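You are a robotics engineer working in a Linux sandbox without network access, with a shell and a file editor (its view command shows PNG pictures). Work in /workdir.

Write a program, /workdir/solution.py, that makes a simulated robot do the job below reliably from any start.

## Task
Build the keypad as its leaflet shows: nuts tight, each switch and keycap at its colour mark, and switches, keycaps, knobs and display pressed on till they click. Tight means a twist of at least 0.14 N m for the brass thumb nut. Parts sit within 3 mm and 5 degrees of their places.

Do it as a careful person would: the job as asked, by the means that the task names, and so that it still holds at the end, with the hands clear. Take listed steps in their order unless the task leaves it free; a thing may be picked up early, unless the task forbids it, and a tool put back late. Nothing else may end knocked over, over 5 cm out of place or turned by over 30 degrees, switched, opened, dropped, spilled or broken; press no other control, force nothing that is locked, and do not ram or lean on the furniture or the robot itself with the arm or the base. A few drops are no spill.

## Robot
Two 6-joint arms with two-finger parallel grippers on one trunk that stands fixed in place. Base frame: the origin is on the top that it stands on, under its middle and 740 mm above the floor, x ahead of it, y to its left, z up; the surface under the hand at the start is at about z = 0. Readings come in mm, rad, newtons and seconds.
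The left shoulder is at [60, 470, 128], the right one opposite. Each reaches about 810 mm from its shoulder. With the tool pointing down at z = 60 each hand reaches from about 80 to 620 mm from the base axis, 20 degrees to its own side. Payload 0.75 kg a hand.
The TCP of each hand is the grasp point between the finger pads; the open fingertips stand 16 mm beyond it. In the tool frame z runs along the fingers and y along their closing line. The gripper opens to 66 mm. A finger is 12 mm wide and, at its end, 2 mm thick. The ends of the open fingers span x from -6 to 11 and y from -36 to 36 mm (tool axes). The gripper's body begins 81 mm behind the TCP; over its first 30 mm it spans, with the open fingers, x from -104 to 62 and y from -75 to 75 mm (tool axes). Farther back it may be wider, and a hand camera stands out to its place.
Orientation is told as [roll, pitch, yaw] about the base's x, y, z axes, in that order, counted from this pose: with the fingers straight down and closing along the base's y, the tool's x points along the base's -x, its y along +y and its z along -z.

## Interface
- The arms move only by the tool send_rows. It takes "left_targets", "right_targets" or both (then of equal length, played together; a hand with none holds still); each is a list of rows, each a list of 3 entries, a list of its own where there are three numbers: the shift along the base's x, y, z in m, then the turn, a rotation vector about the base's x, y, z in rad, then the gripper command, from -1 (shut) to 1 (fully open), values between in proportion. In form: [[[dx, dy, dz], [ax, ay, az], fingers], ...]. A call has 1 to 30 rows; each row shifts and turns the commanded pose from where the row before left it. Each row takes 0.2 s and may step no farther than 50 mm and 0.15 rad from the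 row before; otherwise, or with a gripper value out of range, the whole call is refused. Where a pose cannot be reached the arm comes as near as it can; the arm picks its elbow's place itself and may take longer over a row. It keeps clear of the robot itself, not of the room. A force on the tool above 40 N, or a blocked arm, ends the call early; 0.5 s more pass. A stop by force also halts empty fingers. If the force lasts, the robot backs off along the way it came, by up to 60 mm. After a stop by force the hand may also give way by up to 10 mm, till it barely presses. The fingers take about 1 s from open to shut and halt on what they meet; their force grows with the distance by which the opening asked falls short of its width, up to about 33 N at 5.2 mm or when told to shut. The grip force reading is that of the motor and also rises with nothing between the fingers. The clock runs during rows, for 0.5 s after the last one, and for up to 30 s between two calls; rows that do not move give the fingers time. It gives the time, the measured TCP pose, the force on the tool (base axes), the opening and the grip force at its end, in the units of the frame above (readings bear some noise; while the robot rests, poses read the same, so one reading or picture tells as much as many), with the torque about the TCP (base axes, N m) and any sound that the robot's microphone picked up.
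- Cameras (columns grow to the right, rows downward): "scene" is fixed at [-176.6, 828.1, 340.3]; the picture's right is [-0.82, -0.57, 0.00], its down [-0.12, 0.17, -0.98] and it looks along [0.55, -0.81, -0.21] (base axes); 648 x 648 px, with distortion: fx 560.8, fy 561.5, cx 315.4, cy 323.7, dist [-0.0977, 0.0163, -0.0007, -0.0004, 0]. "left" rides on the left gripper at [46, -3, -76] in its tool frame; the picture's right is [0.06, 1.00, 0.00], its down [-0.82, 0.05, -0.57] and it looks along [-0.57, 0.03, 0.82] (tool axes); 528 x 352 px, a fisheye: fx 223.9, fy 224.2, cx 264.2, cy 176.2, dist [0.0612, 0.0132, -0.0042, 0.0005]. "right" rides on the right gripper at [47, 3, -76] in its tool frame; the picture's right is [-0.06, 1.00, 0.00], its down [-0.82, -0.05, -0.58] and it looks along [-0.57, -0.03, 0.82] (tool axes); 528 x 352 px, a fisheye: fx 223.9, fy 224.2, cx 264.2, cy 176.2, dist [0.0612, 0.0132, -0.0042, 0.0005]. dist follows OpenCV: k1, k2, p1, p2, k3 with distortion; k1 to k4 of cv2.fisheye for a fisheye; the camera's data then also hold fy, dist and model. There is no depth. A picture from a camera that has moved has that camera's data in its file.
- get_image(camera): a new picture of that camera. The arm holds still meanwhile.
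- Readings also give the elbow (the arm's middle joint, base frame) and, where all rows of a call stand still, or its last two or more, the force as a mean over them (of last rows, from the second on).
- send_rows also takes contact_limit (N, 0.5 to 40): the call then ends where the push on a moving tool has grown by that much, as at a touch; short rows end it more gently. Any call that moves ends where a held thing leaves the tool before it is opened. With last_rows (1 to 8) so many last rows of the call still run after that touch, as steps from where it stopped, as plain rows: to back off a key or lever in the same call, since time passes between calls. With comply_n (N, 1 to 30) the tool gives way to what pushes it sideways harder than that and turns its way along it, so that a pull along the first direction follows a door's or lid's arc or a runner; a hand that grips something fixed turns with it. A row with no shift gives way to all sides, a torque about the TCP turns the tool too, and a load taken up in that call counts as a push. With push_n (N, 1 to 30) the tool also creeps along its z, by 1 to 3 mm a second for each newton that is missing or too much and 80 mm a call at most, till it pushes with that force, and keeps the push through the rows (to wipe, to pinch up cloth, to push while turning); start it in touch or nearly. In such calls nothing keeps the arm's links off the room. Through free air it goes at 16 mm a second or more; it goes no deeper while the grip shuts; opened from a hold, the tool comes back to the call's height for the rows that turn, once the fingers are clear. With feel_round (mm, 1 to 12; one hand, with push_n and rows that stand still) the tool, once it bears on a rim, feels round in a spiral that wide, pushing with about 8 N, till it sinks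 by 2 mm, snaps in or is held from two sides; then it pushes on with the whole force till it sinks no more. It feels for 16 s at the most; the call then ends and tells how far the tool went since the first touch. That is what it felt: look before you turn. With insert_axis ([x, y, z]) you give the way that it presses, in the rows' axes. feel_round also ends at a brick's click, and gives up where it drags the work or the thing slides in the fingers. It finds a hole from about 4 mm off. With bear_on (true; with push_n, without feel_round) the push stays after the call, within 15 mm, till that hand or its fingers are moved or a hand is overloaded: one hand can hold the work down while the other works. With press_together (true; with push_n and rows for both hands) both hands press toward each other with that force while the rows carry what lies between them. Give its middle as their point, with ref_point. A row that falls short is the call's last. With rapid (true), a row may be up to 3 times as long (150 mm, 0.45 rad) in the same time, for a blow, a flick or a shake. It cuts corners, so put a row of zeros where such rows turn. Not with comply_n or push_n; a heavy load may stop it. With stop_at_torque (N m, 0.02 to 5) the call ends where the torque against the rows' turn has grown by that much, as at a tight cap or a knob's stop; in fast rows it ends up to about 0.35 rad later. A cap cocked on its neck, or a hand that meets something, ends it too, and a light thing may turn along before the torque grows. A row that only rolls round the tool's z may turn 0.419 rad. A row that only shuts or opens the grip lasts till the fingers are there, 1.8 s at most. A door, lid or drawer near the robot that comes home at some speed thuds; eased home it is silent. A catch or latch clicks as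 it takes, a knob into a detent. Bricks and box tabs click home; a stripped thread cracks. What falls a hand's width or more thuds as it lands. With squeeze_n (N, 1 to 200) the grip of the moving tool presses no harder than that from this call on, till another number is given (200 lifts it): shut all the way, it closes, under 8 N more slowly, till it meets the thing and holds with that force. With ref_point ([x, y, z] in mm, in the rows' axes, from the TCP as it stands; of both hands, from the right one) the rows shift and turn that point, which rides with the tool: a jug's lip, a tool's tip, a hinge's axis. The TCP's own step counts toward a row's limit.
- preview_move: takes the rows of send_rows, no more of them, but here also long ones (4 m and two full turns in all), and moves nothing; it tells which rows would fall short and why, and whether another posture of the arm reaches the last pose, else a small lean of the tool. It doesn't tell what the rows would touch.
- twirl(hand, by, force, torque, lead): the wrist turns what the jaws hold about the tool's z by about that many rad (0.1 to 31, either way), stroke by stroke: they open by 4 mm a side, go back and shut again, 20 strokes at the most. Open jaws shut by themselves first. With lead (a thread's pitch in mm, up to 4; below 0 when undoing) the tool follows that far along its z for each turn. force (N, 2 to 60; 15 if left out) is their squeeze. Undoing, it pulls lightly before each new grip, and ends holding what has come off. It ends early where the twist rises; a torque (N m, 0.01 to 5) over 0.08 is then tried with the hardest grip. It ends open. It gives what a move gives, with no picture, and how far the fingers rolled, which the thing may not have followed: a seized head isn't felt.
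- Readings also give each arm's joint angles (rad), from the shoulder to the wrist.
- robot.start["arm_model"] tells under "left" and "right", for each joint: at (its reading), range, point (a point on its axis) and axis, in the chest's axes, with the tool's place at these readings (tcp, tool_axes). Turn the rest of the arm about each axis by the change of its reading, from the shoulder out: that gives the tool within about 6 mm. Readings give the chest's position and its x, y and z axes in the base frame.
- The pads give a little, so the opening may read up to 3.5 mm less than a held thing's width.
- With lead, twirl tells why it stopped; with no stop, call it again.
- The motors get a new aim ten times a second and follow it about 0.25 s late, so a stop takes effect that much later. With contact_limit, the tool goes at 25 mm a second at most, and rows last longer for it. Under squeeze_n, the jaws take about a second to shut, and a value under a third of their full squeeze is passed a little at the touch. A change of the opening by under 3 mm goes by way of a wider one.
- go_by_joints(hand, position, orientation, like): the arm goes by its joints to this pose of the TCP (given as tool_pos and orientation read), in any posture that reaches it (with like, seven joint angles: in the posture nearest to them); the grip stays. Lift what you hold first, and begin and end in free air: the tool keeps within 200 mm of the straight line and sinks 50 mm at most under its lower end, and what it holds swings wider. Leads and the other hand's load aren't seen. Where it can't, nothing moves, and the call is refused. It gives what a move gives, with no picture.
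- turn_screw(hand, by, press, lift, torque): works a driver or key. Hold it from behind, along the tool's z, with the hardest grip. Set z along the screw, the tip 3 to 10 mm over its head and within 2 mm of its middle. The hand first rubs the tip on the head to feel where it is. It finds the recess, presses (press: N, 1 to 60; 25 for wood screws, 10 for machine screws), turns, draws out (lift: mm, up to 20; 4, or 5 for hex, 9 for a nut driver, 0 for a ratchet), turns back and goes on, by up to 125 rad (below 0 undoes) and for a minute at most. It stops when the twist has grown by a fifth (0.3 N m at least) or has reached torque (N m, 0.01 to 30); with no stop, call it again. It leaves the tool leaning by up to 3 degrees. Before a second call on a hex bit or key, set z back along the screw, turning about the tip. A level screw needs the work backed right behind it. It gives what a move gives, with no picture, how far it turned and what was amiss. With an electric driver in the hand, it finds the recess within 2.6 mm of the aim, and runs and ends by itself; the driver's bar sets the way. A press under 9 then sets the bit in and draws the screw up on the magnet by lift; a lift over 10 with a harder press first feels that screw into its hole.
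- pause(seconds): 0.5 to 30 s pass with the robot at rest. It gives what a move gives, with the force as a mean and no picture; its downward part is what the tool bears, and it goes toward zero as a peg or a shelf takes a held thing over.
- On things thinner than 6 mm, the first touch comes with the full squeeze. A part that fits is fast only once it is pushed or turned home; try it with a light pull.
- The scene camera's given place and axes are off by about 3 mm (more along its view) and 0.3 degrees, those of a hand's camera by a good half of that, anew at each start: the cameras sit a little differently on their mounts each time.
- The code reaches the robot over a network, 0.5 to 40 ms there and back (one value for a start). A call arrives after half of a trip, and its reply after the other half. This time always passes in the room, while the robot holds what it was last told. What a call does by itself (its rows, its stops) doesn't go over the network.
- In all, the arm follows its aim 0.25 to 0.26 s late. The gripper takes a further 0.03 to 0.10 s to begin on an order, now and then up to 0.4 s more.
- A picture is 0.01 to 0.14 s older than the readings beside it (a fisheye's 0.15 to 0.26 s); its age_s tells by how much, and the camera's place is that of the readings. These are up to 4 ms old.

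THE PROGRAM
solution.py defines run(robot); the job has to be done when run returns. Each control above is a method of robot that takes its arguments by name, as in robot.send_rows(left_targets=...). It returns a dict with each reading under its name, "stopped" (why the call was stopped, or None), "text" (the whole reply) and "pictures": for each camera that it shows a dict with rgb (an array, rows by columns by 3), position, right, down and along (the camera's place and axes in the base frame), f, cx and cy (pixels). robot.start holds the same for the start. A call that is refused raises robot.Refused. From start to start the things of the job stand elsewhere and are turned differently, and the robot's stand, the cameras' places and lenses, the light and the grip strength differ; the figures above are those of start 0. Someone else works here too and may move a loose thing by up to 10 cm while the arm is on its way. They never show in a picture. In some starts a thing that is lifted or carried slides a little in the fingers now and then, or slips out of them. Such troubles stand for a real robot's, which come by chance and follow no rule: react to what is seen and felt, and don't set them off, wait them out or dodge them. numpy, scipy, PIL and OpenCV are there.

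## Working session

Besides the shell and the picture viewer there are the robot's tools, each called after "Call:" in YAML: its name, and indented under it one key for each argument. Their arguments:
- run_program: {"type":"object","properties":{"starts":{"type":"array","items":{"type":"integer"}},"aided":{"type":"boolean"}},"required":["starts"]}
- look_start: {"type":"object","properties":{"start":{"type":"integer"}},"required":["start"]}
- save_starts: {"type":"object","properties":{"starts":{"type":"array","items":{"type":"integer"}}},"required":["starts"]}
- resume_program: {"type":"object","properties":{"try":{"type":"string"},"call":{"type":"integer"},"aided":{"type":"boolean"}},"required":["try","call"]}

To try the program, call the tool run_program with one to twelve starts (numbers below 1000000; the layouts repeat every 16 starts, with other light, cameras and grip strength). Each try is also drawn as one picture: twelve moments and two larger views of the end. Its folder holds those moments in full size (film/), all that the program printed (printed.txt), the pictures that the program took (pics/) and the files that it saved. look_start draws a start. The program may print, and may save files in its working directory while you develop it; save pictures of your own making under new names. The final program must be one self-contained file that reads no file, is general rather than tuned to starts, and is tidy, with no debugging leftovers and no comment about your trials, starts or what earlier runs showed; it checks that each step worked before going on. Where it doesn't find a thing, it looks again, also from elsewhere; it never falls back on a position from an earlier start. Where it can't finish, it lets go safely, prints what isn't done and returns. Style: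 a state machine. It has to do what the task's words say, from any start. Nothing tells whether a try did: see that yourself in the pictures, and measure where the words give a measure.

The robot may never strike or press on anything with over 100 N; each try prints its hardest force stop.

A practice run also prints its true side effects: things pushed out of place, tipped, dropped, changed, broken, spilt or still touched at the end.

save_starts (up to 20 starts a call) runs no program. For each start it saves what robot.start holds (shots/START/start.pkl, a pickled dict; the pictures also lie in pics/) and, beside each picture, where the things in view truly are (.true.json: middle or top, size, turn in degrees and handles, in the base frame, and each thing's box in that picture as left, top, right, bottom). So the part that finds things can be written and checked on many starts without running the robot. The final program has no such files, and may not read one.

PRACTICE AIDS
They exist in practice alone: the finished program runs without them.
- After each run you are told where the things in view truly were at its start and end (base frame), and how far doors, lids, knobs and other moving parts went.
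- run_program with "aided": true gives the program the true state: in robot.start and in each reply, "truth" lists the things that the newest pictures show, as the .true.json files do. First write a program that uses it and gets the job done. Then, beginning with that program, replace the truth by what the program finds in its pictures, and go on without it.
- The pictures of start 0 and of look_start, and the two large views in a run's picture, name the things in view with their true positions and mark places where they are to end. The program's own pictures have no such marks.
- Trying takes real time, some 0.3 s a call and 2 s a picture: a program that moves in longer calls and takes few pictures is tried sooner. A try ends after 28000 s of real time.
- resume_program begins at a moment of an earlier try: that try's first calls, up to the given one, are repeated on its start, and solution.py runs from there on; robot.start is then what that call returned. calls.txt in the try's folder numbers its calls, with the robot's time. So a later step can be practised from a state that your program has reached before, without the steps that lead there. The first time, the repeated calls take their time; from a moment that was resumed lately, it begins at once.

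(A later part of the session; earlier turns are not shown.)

```bash
cd /workdir; cat src/m_arm.py; cat src/e_small.py
```

```text
# ---------------------------------------------------------------- moving an arm

FULL_OPENING = 66.0
TRAVEL_HEIGHT = 100.0
LONGEST_SPAN = 598.0        # from shoulder to wrist
STIFFNESS = np.array([400.0, 400.0, 180.0, 60.0, 60.0, 10.0])     # of the joints, in N m for each rad
LIGHT_PUSH = 9.5            # in N, for a part that has not yet found its hole
UP = np.array([0, 0, 1.0])
GRIPPER_BODY = np.array([(x, sign * y, -81) for x, y in ((-104, 25), (-25, 75), (25, 75), (62, 25)) for sign in (1, -1)])
# The balls, as middle and radius, that the robot keeps clear of its own foot.
HAND_BALLS = np.array([(0, sign * y, z, radius) for y, z, radius in ((31, -14, 53), (32, -64, 68)) for sign in (1, -1)])
SIDE_WALL, LEAFLETS = 615.0, 575.0      # the y and the x that the hand's body has to stay within


class Trouble(Exception):
    """A step did not work out."""


def raised(frame, by):
    return pose(by * UP) @ frame


def reach_of(side, points):
    """How far points lie from a shoulder, seen from above."""
    return np.linalg.norm(np.asarray(points)[..., :2] - SHOULDERS[side][:2], axis=-1)


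def outward_at(side, frame):
    return unit(np.r_[frame[:2, 3] - SHOULDERS[side][:2], 0])


def span_of(side, tool):
    return np.linalg.norm(apply(tool, (0, 0, -WRIST_TO_TCP)) - SHOULDERS[side])


def elbow_room(side, joints):
    """How far the upper arm, which swings back as the hand comes near, stays from the side wall."""
    return SIDE_WALL - 38 - abs(SHOULDERS[side][1] + 300 * np.sin(joints[1]) * np.sin(joints[0]))


def eased(side, tool, longest=LONGEST_SPAN):
    """The pose, leant about the TCP as far as it takes to be within reach and to keep the elbow off the wall."""
    for _ in range(160):
        span = span_of(side, tool)
        joints = joints_for(side, tool) if span < 360 else None
        if span <= longest and (joints is None or elbow_room(side, joints) >= 0):
            break
        tool = nudged(tool, np.r_[0, 0, 0, 0.005 * np.sign(span - longest) * np.cross(outward_at(side, tool), UP)])
    return tool


def line(start, goal, pace):
    """Poses along the straight way from start to goal, pace mm apart at most."""
    step = step_to(start, goal)
    count = int(np.ceil(max(np.linalg.norm(step[:3]) / pace, np.linalg.norm(step[3:]) / 0.1, 1)))
    return [nudged(start, step * k / count) for k in range(1, count + 1)]


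def grip_pose(at, yaw=0.0, lean=0.0):
    """The tool pose that has the middle of the fingertips at this point, leaning about their closing line."""
    return hand_down(at, yaw) @ pose(turn=(0, lean, 0)) @ pose(-TIPS)


def shortfall(room):
    """The cost of too little room: 0 from a room of 1 up, 1 where there is none."""
    return float(np.sum(np.maximum(1 - np.asarray(room), 0) ** 2))


def strain(side, tool):
    """How near a tool pose comes to the arm's limits and to the room: 0 when easy, above 1 when not to be used."""
    joints = joints_for(side, tool)
    if joints is None:
        return 100.0
    body = apply(tool, GRIPPER_BODY)
    balls = apply(tool, HAND_BALLS[:, :3])
    off_foot = np.hypot(np.maximum(reach_of(side, balls) - 82, 0), np.maximum(balls[:, 2] - 70, 0)) - HAND_BALLS[:, 3]
    off_pole = np.linalg.norm(body[:, :2], axis=1) - FEET[0][1]
    return shortfall([(LONGEST_SPAN - span_of(side, tool)) / 45, (3.0 - joints[2]) / 0.3, (1.7 - abs(joints[3])) / 0.5,
                      (2.15 - joints[4]) / 0.2, (joints[4] - 0.15) / 0.2, (2.9 - abs(joints[5])) / 0.5,
                      (elbow_room(side, joints) - 15) / 25, (SIDE_WALL - np.abs(body[:, 1]).max()) / 30,
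                      (body[:, 2].min() - 28) / 15, (LEAFLETS - body[:, 0].max()) / 50,
                      off_foot.min() / 15, off_pole.min() / 25])


def sweep(side, start, goal, pace):
    """Poses between two poses, along which all joints turn evenly."""
    ends = [joints_for(side, eased(side, frame)) for frame in (start, goal)]
    if any(joints is None for joints in ends):
        raise Trouble(f"the {side} arm does not reach there")

    def poses(count):
        return [chain(side, joints)[0] for joints in np.linspace(*ends, count + 1)]

    coarse = poses(8)
    steps = np.linalg.norm(np.reshape([step_to(a, b) for a, b in zip(coarse, coarse[1:])], (8, 2, 3)), axis=2)
    return poses(int(np.ceil(8 * np.max(steps / (pace, 0.135)) + 1e-6)))[1:]


def way_out(side, frame):
    """Two poses that lead from near the robot's feet to where the hand can turn freely."""
    drawn_out = pose(outward_at(side, frame) * max(260 - reach_of(side, frame[:3, 3]), 0)) @ frame
    swing = pose(SHOULDERS[side], (0, 0, 0.05 * np.sign(SHOULDERS[side][1]))) @ pose(-SHOULDERS[side])
    swung = drawn_out
    while np.linalg.norm(swung[:2, 3]) < 200:
        swung = swing @ swung
    return [drawn_out, swung]


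class Arm:
    """One arm with its camera. Goals are true poses; the calibration turns them into commands."""

    def __init__(self, robot, side):
        self.robot, self.side = robot, side
        self.calibration = Calibration(side)
        self.gains = (1, 1, 1)
        self.reply = robot.start
        self.aim = self.read_pose()     # the commanded pose
        self.unloaded = self.aim        # the aim at which the hand would barely press, after a press
        self.sure_of_aim = False
        self.lag = np.zeros(6)          # how far the joints stay behind their aim at the end of a descent
        self.gap = FULL_OPENING
        self.snaps = self.pops = 0      # how often a part has been heard to snap in, and to pop out again

    def reading(self, name):
        return np.array(self.reply[f"{self.side}_{name}"])

    def read_pose(self):
        frame = hand_down(self.reading("tool_pos"))
        frame[:3, :3] = Rotation.from_euler("xyz", self.reading("orientation")).as_matrix() @ frame[:3, :3]
        return frame

    def true_pose(self):
        return self.calibration.to_true(self.read_pose())

    def to_read(self, goal):
        for longest in (604, 598, 590, 580):
            read = self.calibration.to_read(eased(self.side, goal, longest))
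            if read is not None:
                return eased(self.side, read)
        raise Trouble(f"the {self.side} arm does not reach there")

    def listen(self, reply):
        heard = "".join(row for row in reply["text"].splitlines() if row.startswith("heard"))
        self.snaps, self.pops = self.snaps + heard.count("snap"), self.pops + heard.count("pop")
        return reply

    def clicks(self):
        """How many parts have snapped in and have stayed so."""
        return self.snaps - self.pops

    def look(self):
        picture = self.listen(self.robot.get_image(camera=self.side))["pictures"][self.side]
        return View(picture, self.calibration, float(self.reading("opening")), self.gains)

    def rows(self, aims):
        fingers = float(np.clip(2 * self.gap / FULL_OPENING - 1, -1, 1))
        steps = [step_to(a, b) for a, b in zip([self.aim] + aims, aims)]
        return {f"{self.side}_targets": [[(step[:3] / 1000).tolist(), step[3:].tolist(), fingers] for step in steps]}

    def follow(self, aims, **options):
        """Sends a row for each commanded pose. Returns why the arm stopped early, if it did."""
        poses = [self.aim]
        for aim in (eased(self.side, aim) for aim in aims):
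            turn = step_to(poses[-1], aim)[3:] @ aim[:3, :3]
            poses += line(poses[-1], aim, 50) if np.linalg.norm(turn) > 0.145 and np.hypot(*turn[:2]) > 1e-3 else [aim]
        for begin in range(1, len(poses), 30):
            batch = poses[begin:begin + 30]
            self.reply = self.listen(self.robot.send_rows(**self.rows(batch), **options))
            stopped = self.reply["stopped"] or ("out of reach" if "out of reach" in self.reply["text"] else None)
            if stopped:
                self.aim, self.sure_of_aim = self.read_pose(), False
                return stopped
            self.aim = batch[-1]
        return None

    def take_command(self):
        """Makes the commanded pose a known one again; the hand has to be in free air."""
        aim = eased(self.side, raised(self.read_pose(), 10))
        orientation = Rotation.from_matrix((aim @ hand_down((0, 0, 0)))[:3, :3]).as_euler("xyz")
        with suppress(self.robot.Refused):
            self.reply = self.listen(self.robot.go_by_joints(
                hand=self.side, position=aim[:3, 3].tolist(), orientation=orientation.tolist(),
                like=self.reading("joint angles").tolist()))
            self.aim, self.sure_of_aim = aim, True

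    def move(self, aims):
        stopped = self.follow(aims)
        if stopped:
            raise Trouble(f"the {self.side} arm was stopped on its way: {stopped}")

    def shift(self, step, pace=20.0, rest=0, **options):
        """Shifts (and turns) the commanded pose in a straight line."""
        aims = line(self.aim, nudged(self.aim, np.r_[step, np.zeros(6 - len(step))]), pace)
        return self.follow(aims + aims[-1:] * rest, **options)

    def rise(self, by, pace=15.0):
        """Lifts the hand into free air."""
        self.shift(by * UP, pace, rest=2)
        self.take_command()

    def draw_up(self, by, step):
        """Raises the aim step by step until the tool has followed by this much."""
        top = self.read_pose()[2, 3] + by
        for _ in range(int(40 / step)):
            if self.read_pose()[2, 3] < top:
                self.shift(step * UP, pace=4, rest=2)

    def way_to(self, aim, over, pace):
        """Commanded poses that lead up to the height over, across, and down to the aim."""
        start, end = (eased(self.side, raised(frame, max(over - frame[2, 3], 0))) for frame in (self.aim, aim))
        stops = [start, end]
        if np.linalg.norm(step_to(start, end) / (90, 90, 500, 0.4, 0.4, 0.4)) > 1:
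            stops[1:1] = way_out(self.side, start) + way_out(self.side, end)[::-1]
        aims = line(self.aim, start, 25) if start[2, 3] > self.aim[2, 3] + 1 else []
        for before, after in zip(stops, stops[1:]):
            aims += [] if np.allclose(before, after) else sweep(self.side, before, after, pace)
        return aims + (line(end, aim, 25) if end[2, 3] > aim[2, 3] + 1 else [aim])

    def can_go(self, goal):
        """Whether the way to this pose keeps clear of the robot itself."""
        aims = self.way_to(self.to_read(goal), TRAVEL_HEIGHT, 40.0)
        if beside_feet(np.array(aims)[:, :3, 3]).min() > 150:
            return True
        rows = self.rows([eased(self.side, aim) for aim in aims[::-(1 + len(aims) // 30)][::-1]])
        return "every row is in reach" in self.robot.preview_move(**rows)["text"]

    def go(self, goal, over=TRAVEL_HEIGHT, pace=40.0):
        """Comes to rest at about this pose, crossing at the height over or higher."""
        aims = self.way_to(self.to_read(goal), over, pace)
        self.move(aims + aims[-1:] * 3)

    def land(self, goal, tolerance=0.5, over=0.0, pace=40.0, attempts=4):
        """Comes down onto this pose, and again until it is within tolerance. Returns the step that is left.

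        Coming from a leaning, turned pose above, all joints take up their friction the same way each time."""
        read = self.to_read(goal)
        for attempt in range(attempts):
            aim = nudged(read, self.lag)
            above = nudged(aim, np.r_[32 * UP, 0.05 * outward_at(self.side, read) + 0.03 * UP])
            way = self.way_to(above, over, pace) if over and not attempt else line(self.aim, above, 20)
            self.move(way + [above] * 2 + line(above, raised(aim, 11), 7) + line(raised(aim, 11), aim, 3) + [aim] * 2)
            miss = step_to(self.read_pose(), read)
            self.lag = self.lag + miss * (0.6 if attempt else 1)
            if attempts > 1: log('    land',attempt,(miss*[1,1,1,57,57,57]).round(1))  #dbg
            if np.linalg.norm(miss * (1, 1, 0.25, 30, 30, 60)) < tolerance * (1 + attempt / 4):
                break
        return miss

    def arrive(self, goal, over=TRAVEL_HEIGHT, pace=40.0):
        """Comes down onto a pose in free air at a new place, and learns the joints' lag there."""
        self.lag = np.zeros(6)
        self.land(goal, over=over, pace=pace, attempts=1)

    def sink_to(self, height, beyond=3.0):
        """Lowers the tool to this true height, aiming at most beyond mm deeper. Returns how far above it stays."""
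        left = self.true_pose()[2, 3] - height
        room = left + beyond
        while left > 0.5 and room > 0.3:
            step = min(max(left - 0.7, 0.8), room)
            self.move(line(self.aim, raised(self.aim, -step), 3.0) + [raised(self.aim, -step)])
            room, left = room - step, self.true_pose()[2, 3] - height
        return left

    def set_gap(self, gap, squeeze=200):
        self.gap = min(gap, FULL_OPENING)
        self.follow([self.aim] * 2, squeeze_n=squeeze)

    def holds(self, width, slack=2.0):
        return self.gap == 0 and max(width - 4, 2) < self.reading("opening") < width + slack

    def roll(self, by, step=0.41, **options):
        """Turns the tool about its own axis. Returns why it stopped early, if it did."""
        count = int(np.ceil(abs(by) / step))
        aims = [self.aim @ level((0, 0, 0), by * k / count) for k in range(1, count + 1)]
        return self.follow(aims + aims[-1:] * 2, **options)

    def roll_to(self, angle, step=0.41, **options):
        return self.roll(angle - joints_for(self.side, self.aim)[5], step, **options)

    def push(self):
        return float(self.reading("contact_force")[2])

    def twist(self):
        return float(self.reading("torque")[2])

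    def feel_down(self, depth, ease=1.0):
        """Lowers the tool until it bears on something, by this depth at most. Returns whether it does.

        ease is the share of the push that it then takes back."""
        free, top = self.push(), self.read_pose()[2, 3]
        lead = self.aim[2, 3] - top
        while top - self.read_pose()[2, 3] < depth:
            self.move([raised(self.aim, -2.5)] * 3)
            lost = lead - (self.aim[2, 3] - self.read_pose()[2, 3])
            if self.push() - free > 3 and lost > 1 or lost > 8:
                log('    felt after %.1f lost %.1f push %.1f'%(top-self.read_pose()[2,3],lost,self.push()-free))  #dbg
                self.move([raised(self.aim, ease * lost)] * 2)
                return True
        return False

    def press(self, force, depth, clicks, lightly=0.0):
        """Bears straight down until the clicks come to this count, up to this force and depth.

        Over the first mm of the way, as many as lightly tells, it gives only a light push."""
        start, free, top = self.aim, self.push(), self.read_pose()[2, 3]
        joints = joints_for(self.side, start)
        tool, axes, places = chain(self.side, joints)
        # Under a load the soft joints would also push sideways, unless the aim gives way with them.
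        bent = joints - np.cross(axes, tool[:3, 3] - places)[:, 2] / 1000 / STIFFNESS
        give = step_to(start, chain(self.side, bent)[0]) * (1, 1, 0, 1, 1, 1)
        load = 0.0
        seen = []  #dbg
        for sunk in np.arange(2.5, depth + 1.5 * force, 2.5):
            if self.follow([nudged(raised(start, -sunk), 0.45 * max(load - 6, 0) * give)] * 3):
                self.unloaded = self.aim
                break
            load, down = self.push() - free, top - self.read_pose()[2, 3]
            self.unloaded = raised(start, -down)
            seen.append('%.1f/%.0f'%(down,load))  #dbg
            if self.clicks() >= clicks or load > (force if down > lightly else LIGHT_PUSH) or down > depth:
                break
        log('    press lightly %.1f'%lightly,*seen)  #dbg

    def ease_off(self, share=1.0):
        """Takes back this share of the last press."""
        self.move(line(self.aim, nudged(self.aim, share * step_to(self.aim, self.unloaded)), 8.0))

    def feel_round(self, force):
        """Seeks the hole under the part in the hand and pushes the part into it."""
        self.follow([self.aim] * 30, push_n=force, feel_round=3)
        self.aim, self.unloaded, self.sure_of_aim = self.read_pose(), self.read_pose(), False


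# ---------------------------------------------------------------- the small parts, fitted by drawing them

BODY, BLACK = 0, 1
FINE = 3    # drawn points to a pixel's side
# Colour differences count more than differences of brightness.
CONTRAST = np.array([(0.35, 0.35, 0.35), (0.9, -0.9, 0), (0.5, 0.5, -1.0)], np.float32)


# The colour of each paint where the mat is MAT_GREY, and the least and the most light that it gives back.
PAINTS = {"red": ((172, 58, 52), 0.35, 1.5), "brown": ((118, 71, 48), 0.35, 1.4),
          "blue": ((56, 90, 160), 0.35, 1.5), "white": ((188, 182, 172), 0.5, 1.5),
          "green": ((60, 126, 68), 0.35, 1.5), "yellow": ((188, 150, 52), 0.35, 1.5),
          "brass": ((140, 103, 30), 0.25, 2.0), "grey": ((150, 149, 148), 0.3, 1.7),
          "purple": ((100, 62, 160), 0.3, 1.5), "black": ((40, 39, 38), 0.2, 1.3)}


def nearest_shade(colours, paint):
    """The nearest colours that a paint can take in light, shade and gloss."""
    colour, least, most = PAINTS[paint]
    metric = CONTRAST.T @ CONTRAST
    toward, white = metric @ colour / (colour @ metric @ colour), metric.sum(axis=0) / metric.sum()
    gloss = 0
    for _ in range(4):
        shade = np.clip((colours - gloss) @ toward, least, most)[..., None] * colour
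        gloss = np.clip((colours - shade) @ white, 0, 50)[..., None]
    return shade + gloss


def misfit(difference):
    """A robust measure of colour differences."""
    return np.log1p(np.sum((difference @ CONTRAST.T) ** 2, axis=-1) / 15 ** 2)


def shaded(background, rgb):
    """The background, darkened where a shadow explains the picture better."""
    share = np.sum(rgb * background, axis=-1) / (np.sum(background ** 2, axis=-1) + 1)
    return background * np.clip(share, 0.75, 1)[..., None]


class Shape:
    """A stack of solids, each given as (lower ring, upper ring, material, dark inlay or None)."""

    def __init__(self, solids, period, rests, mirrors=False):
        self.period, self.rests = period, rests     # the turn after which it looks alike; tilts it can lie at
        self.mirrors = mirrors                      # whether its top may glare
        self.materials, self.faces, corners = [BODY], [], []
        for lower, upper, material, inlay in solids:
            count, group = len(lower), max(1, len(lower) // 6)
            faces = [([lower[i], lower[(i + 1) % count], upper[(i + 1) % count], upper[i]], material, i % group == 0)
                     for i in range(count)]
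            faces += [(lower[::-1], material, True), (upper, material, True)]
            faces += [] if inlay is None else [(inlay, BLACK, True)]
            for ring, face_material, own_colour in faces:
                if own_colour:
                    self.materials.append(face_material)
                span = slice(len(corners), len(corners) + len(ring))
                self.faces.append((span, len(self.materials) - 1, lower[0, 2], upper[0, 2]))
                corners.extend(ring)
        self.corners, self.materials = np.array(corners), np.array(self.materials)
        self.anchors = np.array([self.corners[face[0]][0] for face in self.faces])
        self.normals = np.array([np.cross(*np.diff(self.corners[face[0]][:3], axis=0)) for face in self.faces])
        self.spans = np.array([face[2:] for face in self.faces])
        # Colours to draw it in when only its edges matter.
        self.inks = np.zeros((len(self.materials) - 1, 3))
        for face, normal in zip(self.faces, unit(self.normals)):
            shade = 25 * abs(normal[2]) + 10 * bool(period) * abs(normal[0])
            self.inks[face[1] - 1] = np.array((100, 100, 100) if self.materials[face[1]] == BODY else (20, 20, 20)) + shade
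        self.height = self.corners[:, 2].max()
        self.middle = np.array([0, 0, self.height / 2])
        self.size = np.ptp(self.corners, axis=0)

    def resting(self, at, floor, yaw=0.0, tilt=0.0):
        """Its pose when it lies on the floor with its middle over this point."""
        frame = level((0, 0, 0), yaw) @ pose(turn=(tilt, 0, 0))
        frame[:2, 3] = at[:2] - apply(frame, self.middle)[:2]
        frame[2, 3] = floor - self.lowest(frame)
        return frame

    def lowest(self, frame):
        return apply(frame, self.corners)[:, 2].min()

    def moved(self, frame, step):
        """The pose nudged about the part's middle."""
        return nudged(frame @ pose(self.middle), step) @ pose(-self.middle)


class Patch:
    """The piece of a picture around a small part."""

    def __init__(self, view, at, radius):
        self.view = view
        self.scale = view.focal[0] / np.linalg.norm(at - view.camera[:3, 3])
        half = int(radius * self.scale) + 4
        self.corner, self.size = np.round(view.project(at)) - half, 2 * half + 1
        grid = self.corner + np.stack(np.meshgrid(np.arange(self.size), np.arange(self.size)), axis=-1)
        self.rgb, self.free = sample(view.rgb, grid), view.shows(grid).astype(np.float32)
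        cell = np.arange(self.size * FINE) // FINE
        self.cells = (cell[:, None] * self.size + cell).ravel()

    def _draw(self, shape, frame, inks):
        """A finely drawn picture of the part, each face in its ink."""
        pixels = (self.view.project(apply(frame, shape.corners)) - self.corner + 0.5) * FINE - 0.5
        pixels = np.round(np.clip(pixels, -3000, 3000) * 8).astype(np.int32)
        eye = (self.view.camera[:3, 3] - frame[:3, 3]) @ frame[:3, :3]
        facing = np.flatnonzero(np.sum((eye - shape.anchors) * shape.normals, axis=1) > 0)
        farness = np.abs(np.clip(eye[2], shape.spans[facing, 0], shape.spans[facing, 1]) - eye[2])
        canvas = np.zeros((self.size * FINE, self.size * FINE, len(inks[0])), np.uint8)
        for index in facing[np.argsort(-farness, kind="stable")]:
            span, label = shape.faces[index][:2]
            cv2.fillConvexPoly(canvas, pixels[span], inks[label - 1], shift=3)
        return canvas

    def cover(self, shape, frame):
        """Each pixel's share of the background and of each face."""
        count = len(shape.materials)
        labels = self._draw(shape, frame, [(label,) for label in range(1, count)]).ravel()
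        shares = np.bincount(self.cells * count + labels, minlength=self.size ** 2 * count).astype(np.float32)
        return cv2.GaussianBlur(shares.reshape(self.size, self.size, count) / FINE ** 2, (0, 0), self.view.blur)

    def paint(self, shape, frame, colours, background):
        """The picture that the part would give."""
        drawn = self._draw(shape, frame, np.c_[colours / 1.25, np.full(len(colours), 255)].tolist())
        drawn = cv2.resize(drawn, (self.size, self.size), interpolation=cv2.INTER_AREA).astype(np.float32)
        drawn = cv2.GaussianBlur(drawn, (0, 0), self.view.blur)
        return 1.25 * drawn[..., :3] + (1 - drawn[..., 3:] / 255) * background

    def around(self, cover, margin):
        """The pixels on the part or within margin mm of it."""
        outside = (cover[..., 0] > 0.5).astype(np.uint8)
        return cv2.distanceTransform(outside, cv2.DIST_L2, 3) < margin * self.scale + 2 * self.view.blur + 0.5

    def filled_in(self, hole):
        """The picture with the hole filled in from its surroundings."""
        total = np.dstack([self.rgb, np.ones_like(self.free)]) * (~hole * self.free)[..., None]
        near = cv2.GaussianBlur(total, (0, 0), 1.5)
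        total = near + 0.02 * cv2.blur(near, (11, 11)) + 1e-4 * total.mean(axis=(0, 1))
        return total[..., :3] / (total[..., 3:] + 1e-12)

    def face_colours(self, cover, background, shape, paint):
        """The colour of each face that explains the picture best, kept near what its paint can look like."""
        faces = cover[..., 1:].reshape(self.size ** 2, -1)
        rest = (self.rgb - cover[..., :1] * background).reshape(-1, 3)
        weighted = faces.T * self.free.ravel()
        overlap, seen = weighted @ faces, weighted @ rest
        mean = seen.sum(axis=0) / (overlap.sum() + 1e-6)
        colours = np.linalg.solve(overlap + 0.3 * np.eye(len(overlap)), seen + 0.3 * mean)
        allowed = np.where(shape.materials[1:, None] == BLACK, nearest_shade(colours, "black"),
                           nearest_shade(colours, paint))
        if shape.mirrors and colours[-2:].max() > 1.1 * MAT_GREY:
            allowed[-2:] = colours[-2:]
        return np.clip(allowed + np.clip(colours - allowed, -6, 6), 0, 315)


def fit_shape(patches, part, frame, spreads, margins=(3, 3, 2, 1, 0, 0, 0), prior=None):
    """Fits a small part's pose to pictures, from coarse to fine.

    spreads tells how far the pose may be off the prior; 0 holds a value. A margin tells, for one round,
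    how far the pose may still be off."""
    shape, prior = SHAPES[part[0]], frame if prior is None else prior
    spreads = np.array(spreads, float)
    free = np.flatnonzero(spreads)
    step = step_to(prior @ pose(shape.middle), frame @ pose(shape.middle))
    probes = np.array([1, 1, 1.5, 0.1, 0.1, 0.1]) * 0.7 / patches[0].scale
    for margin in margins:
        slopes, errors = [], []
        for patch in patches:
            cover = patch.cover(shape, shape.moved(prior, step))
            region = patch.around(cover, margin)
            background = patch.filled_in(region)
            colours = patch.face_colours(cover, background, shape, part[1])

            def filtered(image):
                image = image @ CONTRAST.T * patch.free[..., None]
                if margin:
                    image = cv2.GaussianBlur(image, (0, 0), 0.5 * margin * patch.scale)
                else:
                    image = image - 0.8 * cv2.blur(image, (9, 9))
                return image[region].ravel()

            def drawn(offset):
                return patch.paint(shape, shape.moved(prior, step + offset), colours, background)

            errors.append(filtered(drawn(0) - patch.rgb))
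            slopes.append([filtered(drawn(probe / 2) - drawn(-probe / 2)) / probe.sum() for probe in np.diag(probes)[free]])
        change = robust_step(np.hstack(slopes).T, np.concatenate(errors), 40.0 if margin else 15.0, step[free],
                             spreads[free] / 4)
        limit = (3 + 2 * margin) * probes[free]
        step[free] += np.clip(1.3 * change, -limit, limit)
    return shape.moved(prior, step)


# tilts at which a part can lie are in degrees
SHAPES = {
    "switch": Shape([(square(12.2, 12.2, 0), square(13.8, 13.8, 1), BLACK, None),
                     (square(13.8, 13.8, 1), square(13.8, 13.8, 5), BLACK, None),
                     (square(15.6, 15.6, 5), square(13.9, 13.9, 11), BODY, square(7, 7, 11)),
                     (square(3.9, 1.3, 11), square(3.9, 1.3, 15), BODY, None),
                     (square(1.3, 3.9, 11), square(1.3, 3.9, 15), BODY, None)], np.pi / 2, (0, 30, 70, 96, 120, 144)),
    "cap": Shape([(square(17.4, 17.4, 0), square(13.2, 13.2, 9.4), BODY, square(4.4, 4.4, 0)[::-1])], np.pi / 2,
                 (0, 20, 40, 102, 180)),
    "nut": Shape([(circle(11, 0), circle(11, 3.6), BODY, circle(5.5, 0)[::-1]),
                  (circle(19.6, 3.6), circle(19.6, 13), BODY, circle(5.5, 13))], 0, (0, 25, 90, 115, 180), True),
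    "knob": Shape([(circle(20, 0), circle(20, 12.8), BODY, None),
                   (circle(20, 12.8), circle(17.6, 14), BODY, None)], 0, (0, 25, 90), True),
    "display": Shape([(square(37.5, 17.6, 0), square(37.5, 17.6, 9), BODY, square(31.9, 11.8, 9))], np.pi,
                     (0, 25, 90, 180), True),
}
```

```bash
cd /workdir; cat tmp/h1.py; cat tmp/w5.py; cat tmp/w7.py; cat tmp/wrap_full.py; cat tmp/harness.py; cat tmp/dev.py
```

```text
exec(open('/workdir/tmp/dev.py').read())
import re
ims=[]
def rec(run,n):
    d=pickle.load(open(f'/workdir/runs/{run}/rec/%04d.pkl'%n,'rb'));c=Calibration(d['h']);c.values=d['cal'];c.mount=d['mount'];c.blur=d['blur'];v=View(d['pic'],c,d['op'],d['gains']);v.tag=d['tag'];v.truth={t['name']:t for t in d['truth'] or []};v.n=n;return v
if __name__=='__main__':
  for s in sys.argv[2:]:
    run='029_start'+s;L=open(f'/workdir/runs/{run}/log.txt').read()
    for m in re.finditer(r'hold #(\d+) loose \[(.*?)\] (\S+) taken \[(.*?)\] (\S+) at \[(.*?)\]',L):
        v=rec(run,int(m[1]))
        if not re.search(sys.argv[1],v.tag): continue
        ims.append(label(crop(v.in_tool(),(2.5,0,15),30,3),f'{s} {v.n} {m[5]} {m[6]}'))
  show(ims[:32],8)
__name__='x'
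exec(open('/workdir/tmp/h1.py').read())
def recs_between(run,a,b): return [rec(run,int(f[-8:-4])) for f in sorted(glob.glob(f'/workdir/runs/{run}/rec/*.pkl')) if a<=int(f[-8:-4])<=b]
def where(run,a,b,name):
    last=None
    for v in recs_between(run,a,b):
        t=v.truth.get(name)
        if t and (t['centre'],t['tilt'])!=last: last=(t['centre'],t['tilt']);print(run,v.n,name,t['centre'],t['tilt'],t['yaw'])
def near_views(run,a,b,at,k):
    V=[v for v in recs_between(run,a,b) if near_camera(v,np.array(at,float),1.3) and v.shows(v.project(np.array([at],float))).all()]
    return sorted(sorted(V,key=lambda v:np.linalg.norm(v.camera[:3,3]-at))[:k],key=lambda v:v.n)
if sys.argv[0].endswith('w5.py'):
    where('033_start133',300,430,'blue key switch');where('033_start133',0,430,'blue keycap');where('033_start137',460,640,'white key switch');where('033_start137',460,640,'keypad case');where('033_start140',377,540,'brown key switch');where('033_start132',420,680,'brown key switch')
    ims=[]
    for run,a,b,at in (('033_start133',316,423,(250,-235,14)),('033_start137',477,540,(335,0,28)),('033_start140',377,490,(279,-120,14))):
        for v in near_views(run,a,b,at,6): ims.append(label(crop(v,at,40,3),f'{run[-3:]} {v.n}'))
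    show(ims,6)
exec(open('/workdir/tmp/w5.py').read())
R='033_start138'
def tri(pairs):
    A=np.zeros((3,3));b=np.zeros(3)
    for n,px in pairs:
        v=rec(R,n);d=unit(v.rays(np.array(px,float)));P=np.eye(3)-np.outer(d,d);A+=P;b+=P@v.camera[:3,3]
    return np.linalg.solve(A,b)
k1=tri([(601,(271,93)),(605,(789-530,103)),(625,(258,468-354)),(652,(863-530,423-354))]);k2=tri([(601,(229,180)),(608,(1430-1060,76)),(625,(127,481-354)),(655,(1366-1060,588-354))])
print(k1,k2)
ims=[]
for at,ns in ((k1,(601,608,625,629,652,655,695,698)),(k2,(601,608,625,629,655,695,698))):
    for n in ns: ims.append(label(crop(rec(R,n),at,25,5),str(n)))
show(ims,5)
exec(open('/workdir/tmp/harness.py').read())
CAP=3000
def run(robot):
    choose=Job.choose_step
    def choose_step(J):
        if J.robot.time>CAP or J.step.failures>8 if J.to_do else 0: J.left_undone+=J.to_do[:99 if J.robot.time>CAP else 1];J.to_do=J.to_do[99 if J.robot.time>CAP else 1:]
        return choose(J)
    Job.choose_step=choose_step
    dev_run(robot)
# dev harness: exec'd inside solution.py during development
exec(open('/workdir/tmp/dev.py').read())
import re,traceback
LOG=open('log.txt','w')
def log(*a): print(*a,file=LOG,flush=True)
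def start_no(): return int(os.getcwd().split('start')[-1].split('_')[0])
def text(r): return ' '.join(l for l in r['text'].split('\n') if not re.match(r'(left_|right_|chest|time:|stops so far|hardest press|(left|right) joints allow)',l)).strip()[:200]
def ps(F): return '%s %s'%(F[:3,3].round(1),np.degrees(Rotation.from_matrix(F[:3,:3]).as_euler('xyz')).round(1))
class Spy:
    def __init__(s,robot): s.r=robot;s.start=robot.start;s.n=0;s.truth={};s.Refused=robot.Refused;s.last=None;s.time=0;s.tag=''
    def __getattr__(s,name):
        f=getattr(s.r,name)
        def call(**k):
            r=f(**k);s.n+=1;s.last=r;s.time=r.get('time',s.time)
            for t in r.get('truth') or []: s.truth[t['name']]=t
            if (name!='get_image' or 'heard' in r['text']) and text(r): log('  #%d'%s.n,name,{a:b for a,b in k.items() if a.startswith('stop')} or '','|',text(r))
            return r
        return call
def _look(a):
    r=a.listen(a.robot.get_image(camera=a.side));p=r['pictures'][a.side]
    d=dict(h=a.side,pic=p,tag=a.robot.tag,op=float(a.reading('opening')),truth=r.get('truth'),cal=a.calibration.values.copy(),mount=a.calibration.mount,gains=a.gains,blur=a.calibration.blur)
    os.makedirs('rec',exist_ok=True);pickle.dump(d,open('rec/%04d.pkl'%a.robot.n,'wb'))
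    v=View(p,a.calibration,float(a.reading('opening')),a.gains);v.n=a.robot.n;return v
Arm.look=_look
def traced(cls):
    import functools
    for name in 'survey clear_way move_case find_board pick_board start_nut lay_board put_board_back check_board find_part pick_part set_part_down check_hold align_part press_part press_again press_from_above check_part run_nut_down take_nut_anew tighten_nut recover lose_part finish take_back final_check'.split():
        if not hasattr(cls,name): continue
        def wrap_(f,name):
            @functools.wraps(f)
            def g(s):
                s.robot.tag=name+' '+(s.step.name if s.to_do else '');log('%s #%d t=%.0f cpu=%.0f wall=%.0f'%(s.robot.tag,s.robot.n,s.robot.time,time.process_time(),time.time()-T0));return f(s)
            return g
        setattr(cls,name,wrap_(getattr(cls,name),name))
T0=time.time();traced(Job)
def dev_run(robot,prepare=None):
    import contextlib
    J=Job(Spy(robot))
    if prepare: prepare(J)
    try:
        with contextlib.redirect_stdout(LOG): J.run()
    except Exception: log(traceback.format_exc())
    log('END t=%.0f'%J.robot.time)
import random
def VARIANT(step): return random.choice((0,0.5) if step.kind=='cap' else (0,1))
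import glob,pickle,sys,time,os
import numpy as np
np.set_printoptions(precision=2,suppress=True,linewidth=200)
def log(*a): print(*a)
def ps(F): return '%s %s'%(F[:3,3].round(1),np.degrees(Rotation.from_matrix(F[:3,:3]).as_euler('xyz')).round(1))
for _f in sorted(glob.glob('/workdir/src/[a-y]_*.py')): exec(compile(open(_f).read(),_f,'exec'))
def survey_data(st):
    f=glob.glob(f'/workdir/runs/01[12]_start{st}/data.pkl')[0];return pickle.load(open(f,'rb'))
def survey_views(st,h):
    D=survey_data(st);c=Calibration(h)
    V=[View(d['pic'],c,d['r'][h+'_opening']) for d in D['data'] if d['h']==h]
    op=[v for v in V if v.opening>60];fit_mount(c,op);g=white_balance(op)
    for v in V: v.refresh(g)
    T={}
    for t in D['start']['truth']+sum([d['truth'] for d in D['data']],[]):
        n=t['name']
        if 'nut' in n: n+=str(int(t['centre'][1])//20)
        T.setdefault(n,t)
    return c,V,g,T
def show(ims,cols,f='/workdir/tmp/a.png',rgb=True):
    ims=[np.clip(i,0,255).astype(np.uint8) for i in ims];ims=[i if i.ndim==3 else np.dstack([i]*3) for i in ims]
    H=max(i.shape[0] for i in ims)+2;W=max(i.shape[1] for i in ims)+2
    ims=[cv2.copyMakeBorder(i,0,H-i.shape[0],0,W-i.shape[1],0) for i in ims]
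    while len(ims)%cols: ims.append(np.zeros_like(ims[0]))
    cv2.imwrite(f,np.vstack([np.hstack(ims[i:i+cols]) for i in range(0,len(ims),cols)])[...,::-1])
def label(im,t,c=(255,255,0),at=(2,11)):
    im=np.ascontiguousarray(np.clip(im,0,255).astype(np.uint8));cv2.putText(im,str(t),at,0,.4,c,1);return im
HH={'left':{'pink':(22,.5),'orange':(22,2),'green':(16,8)},'right':{'red':(13,3),'yellow':(13,2),'green':(13,3),'blue':(13,3),'orange':(22,2),'purple':(12,3)}}
def mosaic(V,lo,hi,z,step=1.0):
    G=ground_grid(lo,hi,z,step);S=[]
    for v in V:
        uv=v.project(G);im=sample(v.rgb,uv);im[~(v.shows(uv)&near_camera(v,G))]=np.nan;S.append(im)
    import warnings
    with warnings.catch_warnings():
        warnings.simplefilter('ignore');return np.nan_to_num(np.nanmean(S,0))
def rec_views(run):
    out=[]
    for d in pickle.load(open(glob.glob(f'/workdir/runs/{run}/rec.pkl')[0],'rb')):
        c=Calibration(d['h']);c.values=d['cal'];c.mount=d['mount'];c.blur=d.get('blur',.8);v=View(d['pic'],c,d['op'],d['gains']);v.tag=d['tag'];v.truth={t['name']:t for t in d['truth'] or []};out.append(v)
    return out
def crop(v,at,r=32,s=5):
    c=v.project(np.array(at,float));g=np.stack(np.meshgrid(np.arange(-r,r,1/s),np.arange(-r,r,1/s)),-1)
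    return cv2.remap(v.rgb,(c-g).astype(np.float32),None,cv2.INTER_CUBIC)
def cal_views(st,h,f='cal1.pkl'):
    c,V,g,T=survey_views(st,h);c.values=pickle.load(open('/workdir/tmp/'+f,'rb'))[st,h];V=[v for v in V if v.opening>60]
    for v in V:v.refresh(g)
    return c,V,g,T
def recs(run):
    out={}
    for f in sorted(glob.glob(f'/workdir/runs/{run}/rec/*.pkl')):
        d=pickle.load(open(f,'rb'));c=Calibration(d['h']);c.values=d['cal'];c.mount=d['mount'];c.blur=d['blur'];v=View(d['pic'],c,d['op'],d['gains']);v.tag=d['tag'];v.truth={t['name']:t for t in d['truth'] or []};v.n=int(f[-8:-4]);out[v.n]=v
    return out
def flip(v,s=1): return label(cv2.resize(v.rgb[::-1,::-1],None,fx=s,fy=s,interpolation=cv2.INTER_CUBIC),f'{v.n} {v.tag}')
def overlay(v,items,s=2,im=None):
    "items: (points in world, colour)"
    im=np.clip(cv2.resize(v.rgb,None,fx=s,fy=s,interpolation=cv2.INTER_CUBIC),0,255).astype(np.uint8).copy()
    for p,c in items:
        for q in (v.project(p)+.5)*s-.5:
            if np.all(abs(q)<5000): cv2.circle(im,(int(q[0]*8),int(q[1]*8)),8,c,-1,shift=3)
    return label(im[::-1,::-1],f'{getattr(v,"n","")} {getattr(v,"tag","")}')
def board_pts(v,B,F): return apply(F,measure_outlines(v,B,F,2)[0])
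def looks(st):
    "close looks of run 025: list of (at,[views],truth)"
    V=recs(f'025_start{st}');B=pickle.load(open(f'/workdir/runs/025_start{st}/B.pkl','rb'));out=[]
    for i,at in enumerate(B):
        vs=[v for v in V.values() if v.tag in((i,0),(i,1))]
        if not vs or at[0]<10 or np.hypot(at[0]-60,at[1]+470)<112: continue
        p=vs[0].project(at);T=pickle.load(open(f'/workdir/runs/025_start{st}/rec/%04d.pkl'%vs[0].n,'rb'))['truth']
        near=[t for t in T if ('key ' in t['name'] or 'keycap' in t['name'] or 'nut' in t['name']) and np.linalg.norm(np.array(t['centre'][:2])-at[:2])<24]
        out.append((at,vs,min(near,key=lambda t:np.linalg.norm(np.array(t['centre'][:2])-at[:2])) if near else None))
    return out
def run_survey(run,h='right'):
    V=[v for v in recs(run).values() if v.tag=='survey' and v.calibration.side==h];d=pickle.load(open(f'/workdir/runs/{run}/cal_{h}.pkl','rb'));T={}
    for v in V:
        c=v.calibration;c.values,c.mount,c.blur=d['cal'],d['mount'],d['blur'];v.refresh(d['gains']);T.update(v.truth)
    return V,T
```

```bash
cd /workdir; cat src/o_plan.py src/n_survey.py; grep -n "def \|^class " src/b_view.py src/a_base.py
```

```text
# ---------------------------------------------------------------- choosing grips and places

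# For each kind of part: how high above its underside the fingertips take it; the height of its underside in the
# case's frame where it first meets its seat, where it has surely found it and where it is home; the hardest push.
Fitting = namedtuple("Fitting", "tips entry found home force")
FITTINGS = {"nut": Fitting(4, STUD_TOP, 20, 16.6, 0), "switch": Fitting(7.5, 16.6, 14.3, 11.6, 16),
            "cap": Fitting(3.5, 26.6, 21.3, 22.6, 14), "display": Fitting(3, 15.6, 13.8, 11.6, 16),
            "knob": Fitting(4, 30.5, 26, 20, 18)}
TIGHT = 0.14            # the twist of a tight nut, in N m
NUT_OFF_MIDDLE = 2.5    # a nut is held nearer to the tool's axis than the middle of the fingertips is
LETTING_GO = 20         # how much wider than a part the fingers open, so that they do not brush it on their way up
STUD_GAP = 34           # how far they open around a stud or the nut on it
# A finger's cross-sections, each as z, its back and its front along x, and its thickness; and points that fill it.
FINGER_CUTS = np.array([(-35, -20, 20.5, 40), (-22, -15.4, 17.5, 19), (16.2, -1.4, 8.5, 2)])
FINGER = np.array([(x, y, z) for z in np.linspace(-35, 16.2, 10)
                   for back, front, thick in [[np.interp(z, FINGER_CUTS[:, 0], column) for column in FINGER_CUTS.T[1:]]]
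                   for x, y in product(np.linspace(back, front, 4), np.linspace(0, thick, 3))])
# part is the pose of the part, tool that of the tool in the part's frame; direct grips are fit for mounting it.
Grip = namedtuple("Grip", "cost part tool width gap direct")
# end is -1 or 1 along the case, grip the tool's pose in the case's frame, way the poses that the case goes through.
Drag = namedtuple("Drag", "worth side end grip way")


def clearance(points, boxes):
    """How far the points stay from the table and from boxes, each a pose and two corners; below 0 inside."""
    least = points[:, 2].min()
    for frame, (low, high) in boxes:
        local = (points - frame[:3, 3]) @ frame[:3, :3]
        beyond = np.maximum(low - local, local - high)
        least = min(least, np.min(np.linalg.norm(np.maximum(beyond, 0), axis=1) + np.minimum(beyond.max(axis=1), 0)))
    return least


def finger_points(gap):
    """Points all over the fingers, in the tool's frame."""
    return np.vstack([(FINGER + (0, gap / 2, 0)) * (1, sign, 1) for sign in (1, -1)])


def crowding(tool, gap, boxes):
    """The cost of the fingers and the gripper's body coming near to other things."""
    return shortfall([clearance(apply(tool, finger_points(gap)), boxes) / 2.2, clearance(apply(tool, GRIPPER_BODY), boxes) / 12])


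def direct_grip(kind):
    """The tool pose, in a small part's frame, that is fit for mounting it."""
    tool = grip_pose(FITTINGS[kind].tips * UP, (kind == "display") * np.pi / 2)
    return tool @ pose((NUT_OFF_MIDDLE * (kind == "nut"), 0, 0))


def grips(side, kind, frame, boxes):
    """The ways to take hold of a small part, one for each way that the hand can point."""
    shape, options, middle = SHAPES[kind], [], apply(frame, SHAPES[kind].middle)
    boxes = [box for box in boxes if clearance(middle[None] + 30 * UP, [box]) < 40 or clearance(middle[None], [box]) < 80]
    if not shape.period and tilt_of(frame) > 0.1:
        frame = frame @ level((0, 0, 0), np.arctan2(-frame[2, 0], frame[2, 1]))

    def rated(cost, part, tool, width, direct, wider=0.0):
        if (part @ tool)[2, 2] > -0.6:
            return []
        cost += 2 * strain(side, part @ tool) + 2 * abs((part @ tool)[2, 1])
        return [Grip(cost + crowding(part @ tool, width + wider + room, boxes) + extra, part, tool, width, width + wider + room, direct)
                for room, extra in ((15, 0), (7, 0.4)) if cost < 7]

    def best_depth(cost, part, tool, width, wider):
        """tool has its TCP in the part's middle."""
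        return sorted((grip for depth in (3, 1, -1, -3) for grip in rated(
            cost - depth / 8, part, tool @ pose(depth * UP - TIPS), width, False, wider)), key=first)[:1]

    # Close to the arm's foot the hand cannot always square up to the part.
    skews = (0, 0.3, -0.3, 0.6, -0.6) if beside_feet(middle) < 85 else (0,)
    for quarter in np.arange(0, 3.99, 1 if shape.period else 1 / 3):
        lengthwise = kind == "display" and quarter % 2 == 1
        part = frame @ level((0, 0, 0), (quarter - lengthwise) * np.pi / 2)
        width = shape.size[0 if lengthwise else 1]
        if tilt_of(frame) < 0.12 and lengthwise == (kind == "display"):
            options += sorted(rated(0, part, direct_grip(kind), width, True), key=first)[:1]
        for skew, lean in product(skews, np.radians(range(-150, 151, 10))):
            tool = nudged(grip_pose(shape.middle, lengthwise * np.pi / 2, lean) @ pose(TIPS), np.r_[0, 0, 0, skew * part[2, :3]])
            options += best_depth(1 + abs(lean) + abs(skew), part, tool, width, 14 * abs(skew))
    # Where a part is hemmed in, any grip from above will do that gets it out.
    yaws = np.arange(24) * np.pi / 12
    spans = [(apply(frame, shape.corners) - middle) @ (-np.sin(yaw), np.cos(yaw), 0) for yaw in yaws]
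    least = min(np.ptp(span) for span in spans)
    for (yaw, span), lean in product(zip(yaws, spans), (0, 0.35, -0.35)):
        tool, wider = grip_pose(middle, yaw, lean) @ pose(TIPS + (0, (span.max() + span.min()) / 2, 0)), np.ptp(span) - least
        options += best_depth(4 + abs(lean) + wider / 5, frame, inverse(frame) @ tool, least, wider) if wider < 8 else []
    return options


def setting_down(side, kind, held, at, boxes):
    """The tool pose that sets a held part down on this point as nearly upright as the arm can."""
    options = []
    for yaw, lean in product(np.arange(12) * np.pi / 6, np.arange(-0.85, 0.66, 0.05)):
        tool = grip_pose(at, yaw, lean)
        lowest = min(SHAPES[kind].lowest(tool @ held), apply(tool, finger_points(20))[:, 2].min())
        tool = raised(tool, at[2] - lowest)
        cost = 3 * tilt_of(tool @ held) + strain(side, tool) + strain(side, raised(tool, 60))
        options.append((cost + shortfall([clearance(apply(tool, GRIPPER_BODY), boxes) / 15]), tool))
    return min(options, key=first)[1]


def board_grips():
    """The tool poses that hold a board by its long edges, with the nearer hole in the camera's view."""
    return [grip_pose((-32 * np.cos(yaw), 0, -1.5), yaw) for yaw in (0, np.pi)]


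def board_view(frame, tool):
    """The tool pose from which to look at a board that is taken or laid down with this grip."""
    return raised(frame @ tool @ pose((40, 0, 0)), 42)


def by_header(tool):
    """The same grip, moved onto the header of the circuit board."""
    return pose(HEADER.mean(axis=0) - 3.5 * UP - apply(tool, TIPS)) @ tool


def footprint(board, frame):
    return apply(frame, square(*board.size[:2]))


def awkwardness(case, boards_left, mat):
    """How badly the case lies for the arms that have to work on it."""
    ends = apply(case, [(x, y + CIRCUIT.seat[1], 0) for x, y in ENCODERS])
    room = [(575 - reach_of("right", ends).max()) / 35, (ends[:, 0].min() - 150) / 40, (440 - ends[:, 0].max()) / 30,
            (min(inside(mat, corner) for corner in footprint(CASE, case)) + 15) / 20]
    if boards_left:
        room.append((575 - reach_of("left", apply(case, [(0, 0, 0), (0, STUD_Y, 0)])).max()) / 30)
    return shortfall(room)


def beside_case(case, points):
    """How far points lie outside the case, seen from above."""
    local = (np.reshape(points, (-1, 3)) - case[:3, 3]) @ case[:3, :2]
    return np.linalg.norm(np.maximum(np.abs(local) - CASE.size[:2] / 2, 0), axis=1)


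def dragged(case, end, goal):
    """The poses that the case goes through as the stud at one end (-1 or 1) is lifted and led to its goal.

    The feet at the other end trail behind it, like the wheel of a barrow."""
    stud, feet = (end * STUD_X[1], STUD_Y, 0), (-end * 110, 0, 0)
    frames = [level(case[:3, 3], yaw_of(case))]
    start = apply(frames[0], stud)
    stop = np.r_[apply(goal, stud)[:2], start[2]]
    for at in np.linspace(start, stop, 2 + int(np.linalg.norm(stop - start) / 8))[1:]:
        before, after = (complex(*(point - apply(frames[-1], feet))[:2]) for point in (apply(frames[-1], stud), at))
        frames.append(level(at, yaw_of(frames[-1]) + np.angle(after / before)) @ pose(-np.array(stud)))
    return frames


def next_drag(case, goal, mat, top, boxes, side_in_use):
    """The drag that brings the case nearest to its goal, or None; top is the height from which the studs stand free.

    An end whose feet are off the mat comes first, or they would catch on its edge."""
    options = []
    for side, end, yaw, lean in product(SHOULDERS, (-1, 1), np.arange(12) * np.pi / 6, (0, 0.3, -0.3, 0.5, -0.5)):
        grip = grip_pose((end * STUD_X[1], STUD_Y, top + 5 * abs(lean)), yaw, lean)

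        def within_reach(frame):
            return span_of(side, frame @ grip) < 612 and strain(side, eased(side, frame @ grip, 585)) < 1

        way = list(takewhile(within_reach, dragged(case, end, goal))) if within_reach(case) else []
        if len(way) > 2:
            overhang = 25 - min(inside(mat, corner) for corner in apply(case, square(0, 40, 0, (end * 110, 0))))
            ease = 4 * (side == side_in_use) + 2 * abs(np.cos(yaw)) + 0.5 * end * np.cos(yaw) - 10 * abs(lean)
            ease -= 3 * min(strain(side, case @ grip), 2) + 20 * crowding(case @ raised(grip, 3), STUD_GAP, boxes)
            options.append(Drag(len(way) + np.interp(overhang, (0, 20, 30), (0, 10, 60)) + ease, side, end, grip, way))
    return max(options, key=first, default=None)


def in_the_way(way, goal, points):
    """Which small parts, given by their middles, the case would touch on this way or crowd at its goal."""
    return (np.min([beside_case(frame, points) for frame in way], axis=0) < 22) | (beside_case(goal, points) < 32)


def place_for_case(case, boards_left, mat, boards, parts):
    """A pose for the case that the arms reach well and that keeps clear of boards and parts, given as points."""
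    options = []
    for x, y, yaw in product(range(250, 371, 10), range(-110, 41, 10), np.radians(range(-60, 61, 10))):
        goal = level((x, y, case[2, 3]), yaw_of(case) + wrap(yaw - yaw_of(case), np.pi))
        way = np.linalg.norm(step_to(case, goal) * (1, 1, 0, 0, 0, 100))
        near_boards = shortfall(beside_case(goal, boards).min(initial=100) / 15 - 0.5)
        options.append((awkwardness(goal, boards_left, mat) + near_boards + way / 3000, goal))
    options = [(cost + 0.15 * in_the_way(line(case, goal, 20), goal, parts).sum(), goal) for cost, goal in sorted(options, key=first)[:100]]
    return min(options, key=first)[1]


# ---------------------------------------------------------------- looking over the bench

# Where each hand looks from, as x, y, z and yaw.
SURVEYS = {
    "left": [(400, 290, 150, 0), (290, 290, 150, 0), (300, 290, 90, 1.57), (380, 250, 90, 0.3), (400, 130, 150, 0),
             (330, 250, 100, -1.57), (330, 100, 150, -1.57), (280, 20, 130, -1.57), (200, 120, 150, -1.57),
             (250, 280, 100, -2.9), (250, 100, 130, -0.5), (300, 400, 150, 0)],
    "right": [(330, -430, 150, 0), (400, -300, 150, 0), (400, -150, 150, 0), (300, -30, 150, 0.6),
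              (330, -60, 130, 1.57), (230, -60, 150, 1.57), (230, -170, 150, 1.57), (230, -300, 150, 1.57),
              (260, -420, 150, 1.57), (250, -330, 100, 2.9), (200, -170, 100, 2.9), (300, -250, 80, 1.57),
              (320, -220, 80, 0), (330, -300, 80, -1.57), (200, -250, 150, -1.57), (260, -480, 150, -1.57)]}
# The height at which each hand sees things of a strong colour, and how unsure that is.
COLOUR_HEIGHTS = {
    "left": {"pink": (22, 1), "orange": (25, 2), "green": (16, 8)},
    "right": {"red": (13, 3), "yellow": (13, 2), "green": (13, 3), "blue": (13, 3), "orange": (25, 2), "purple": (12, 3)}}
TOUCH_PLACES = np.array([(230, -340, 0), (410, -340, 0), (420, -60, 0), (230, -60, 0)])


def look_from(arm, stops):
    """Takes a picture from each stop."""
    views = []
    for *at, yaw in stops:
        arm.go(hand_down(at, yaw))
        views.append(arm.look())
    return views


def align(arm, views, touches=()):
    align_views(arm.calibration, views, COLOUR_HEIGHTS[arm.side], touches)
    for view in views:
        view.refresh(arm.gains)


def calibrate(arm):
    """Looks over the arm's side of the bench and fits the calibration to the pictures, which it returns."""
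    arm.gap = FULL_OPENING
    arm.take_command()
    views = look_from(arm, SURVEYS[arm.side])
    fit_mount(arm.calibration, views)
    arm.gains = white_balance(views)
    for view in views:
        view.refresh(arm.gains)
    align(arm, views)
    return views


def touch_mat(arm, spots):
    """Touches the mat with the shut fingers at each spot. Returns the joint angles of the touches that met it."""
    arm.gap, touches = 0, []
    for spot in spots:
        arm.arrive(grip_pose(spot + 20 * UP))
        touched = arm.feel_down(30, ease=0)
        log('  touch',spot.round(),touched,'%.1f'%(apply(arm.true_pose(),TIPS)[2]-MAT_TOP))  #dbg
        if touched and apply(arm.true_pose(), TIPS)[2] < MAT_TOP + 8:
            touches.append(joints_for(arm.side, arm.read_pose()))
    arm.rise(40)
    arm.gap = FULL_OPENING
    return touches


def park(arm):
    *at, yaw = SURVEYS[arm.side][-1]
    arm.go(hand_down(at, yaw))


def look_at(arm, at, height, earlier=(), boxes=()):
    """Takes a picture of this point from the easiest pose whose camera is well away from those of earlier views."""
    options = []
    for yaw, lean, back in product(np.arange(12) * np.pi / 6, (0, 0.25, 0.5), (0, 35, 70)):
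        tool = grip_pose(at + height * UP, yaw, lean) @ pose((back, 0, 0))
        tool = raised(tool, max(20 - clearance(apply(tool, finger_points(arm.gap)), boxes), 0))
        camera, effort = apply(tool, arm.calibration.mount[:3, 3]), strain(arm.side, tool)
        cost = effort + lean + back / 60 + 0.02 * np.linalg.norm(turn_of(tool @ inverse(arm.aim)))
        alike = shortfall([np.linalg.norm(camera - view.camera[:3, 3]) / 80 for view in earlier])
        options += [(cost + 3 * alike, tool)] if effort < 1.5 else []
    for _, tool in sorted(options, key=first)[:20]:
        if arm.can_go(tool):
            arm.go(tool)
            return arm.look()
    raise Trouble(f"the {arm.side} hand cannot look at {at.round()}")
src/b_view.py:15:def sample(image, pixels):
src/b_view.py:22:def trace(corners, step=4.0, margin=0.0):
src/b_view.py:34:def find_edges(score, pixels, normals, reach):
src/b_view.py:45:class View:
src/b_view.py:48:    def __init__(self, picture, calibration, opening, gains=(1, 1, 1)):
src/b_view.py:59:    def refresh(self, gains):
src/b_view.py:68:    def _free_pixels(self):
src/b_view.py:81:    def blank(self, points, margin=3):
src/b_view.py:87:    def in_tool(self):
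src/b_view.py:93:    def _bent(self, angle):
src/b_view.py:97:    def project(self, points, camera=None):
src/b_view.py:104:    def rays(self, pixels):
src/b_view.py:112:    def on_plane(self, rays, height, camera=None):
src/b_view.py:118:    def shows(self, pixels):
src/b_view.py:121:    def edge_normals(self, points, directions, camera=None):
src/b_view.py:128:def fit_mount(calibration, views):
src/b_view.py:141:        def errors(values):
src/b_view.py:152:def ground_grid(low, high, height, step):
src/b_view.py:158:def white_balance(views):
src/a_base.py:22:def pose(at=(0, 0, 0), turn=(0, 0, 0)):
src/a_base.py:30:def level(at, yaw=0.0):
src/a_base.py:34:def hand_down(at, yaw=0.0):
src/a_base.py:39:def inverse(frame):
src/a_base.py:43:def apply(frame, points):
src/a_base.py:47:def turn_of(frame):
src/a_base.py:51:def yaw_of(frame):
src/a_base.py:55:def tilt_of(frame):
src/a_base.py:59:def wrap(angle, period=2 * np.pi):
src/a_base.py:63:def nudged(frame, step):
src/a_base.py:70:def step_to(start, goal):
src/a_base.py:75:def unit(vectors):
src/a_base.py:79:def first(entry):
src/a_base.py:83:def jacobian(function, values, steps):
src/a_base.py:90:def robust_step(slopes, errors, scale, offsets, spreads, trust=1):
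src/a_base.py:107:def beside_feet(points):
src/a_base.py:112:def chain(side, joints):
src/a_base.py:122:def joints_for(side, tool):
src/a_base.py:137:class Calibration:
src/a_base.py:143:    def __init__(self, side):
src/a_base.py:148:    def true_pose(self, joints, values=None):
src/a_base.py:156:    def to_true(self, read):
src/a_base.py:159:    def to_read(self, true):
```

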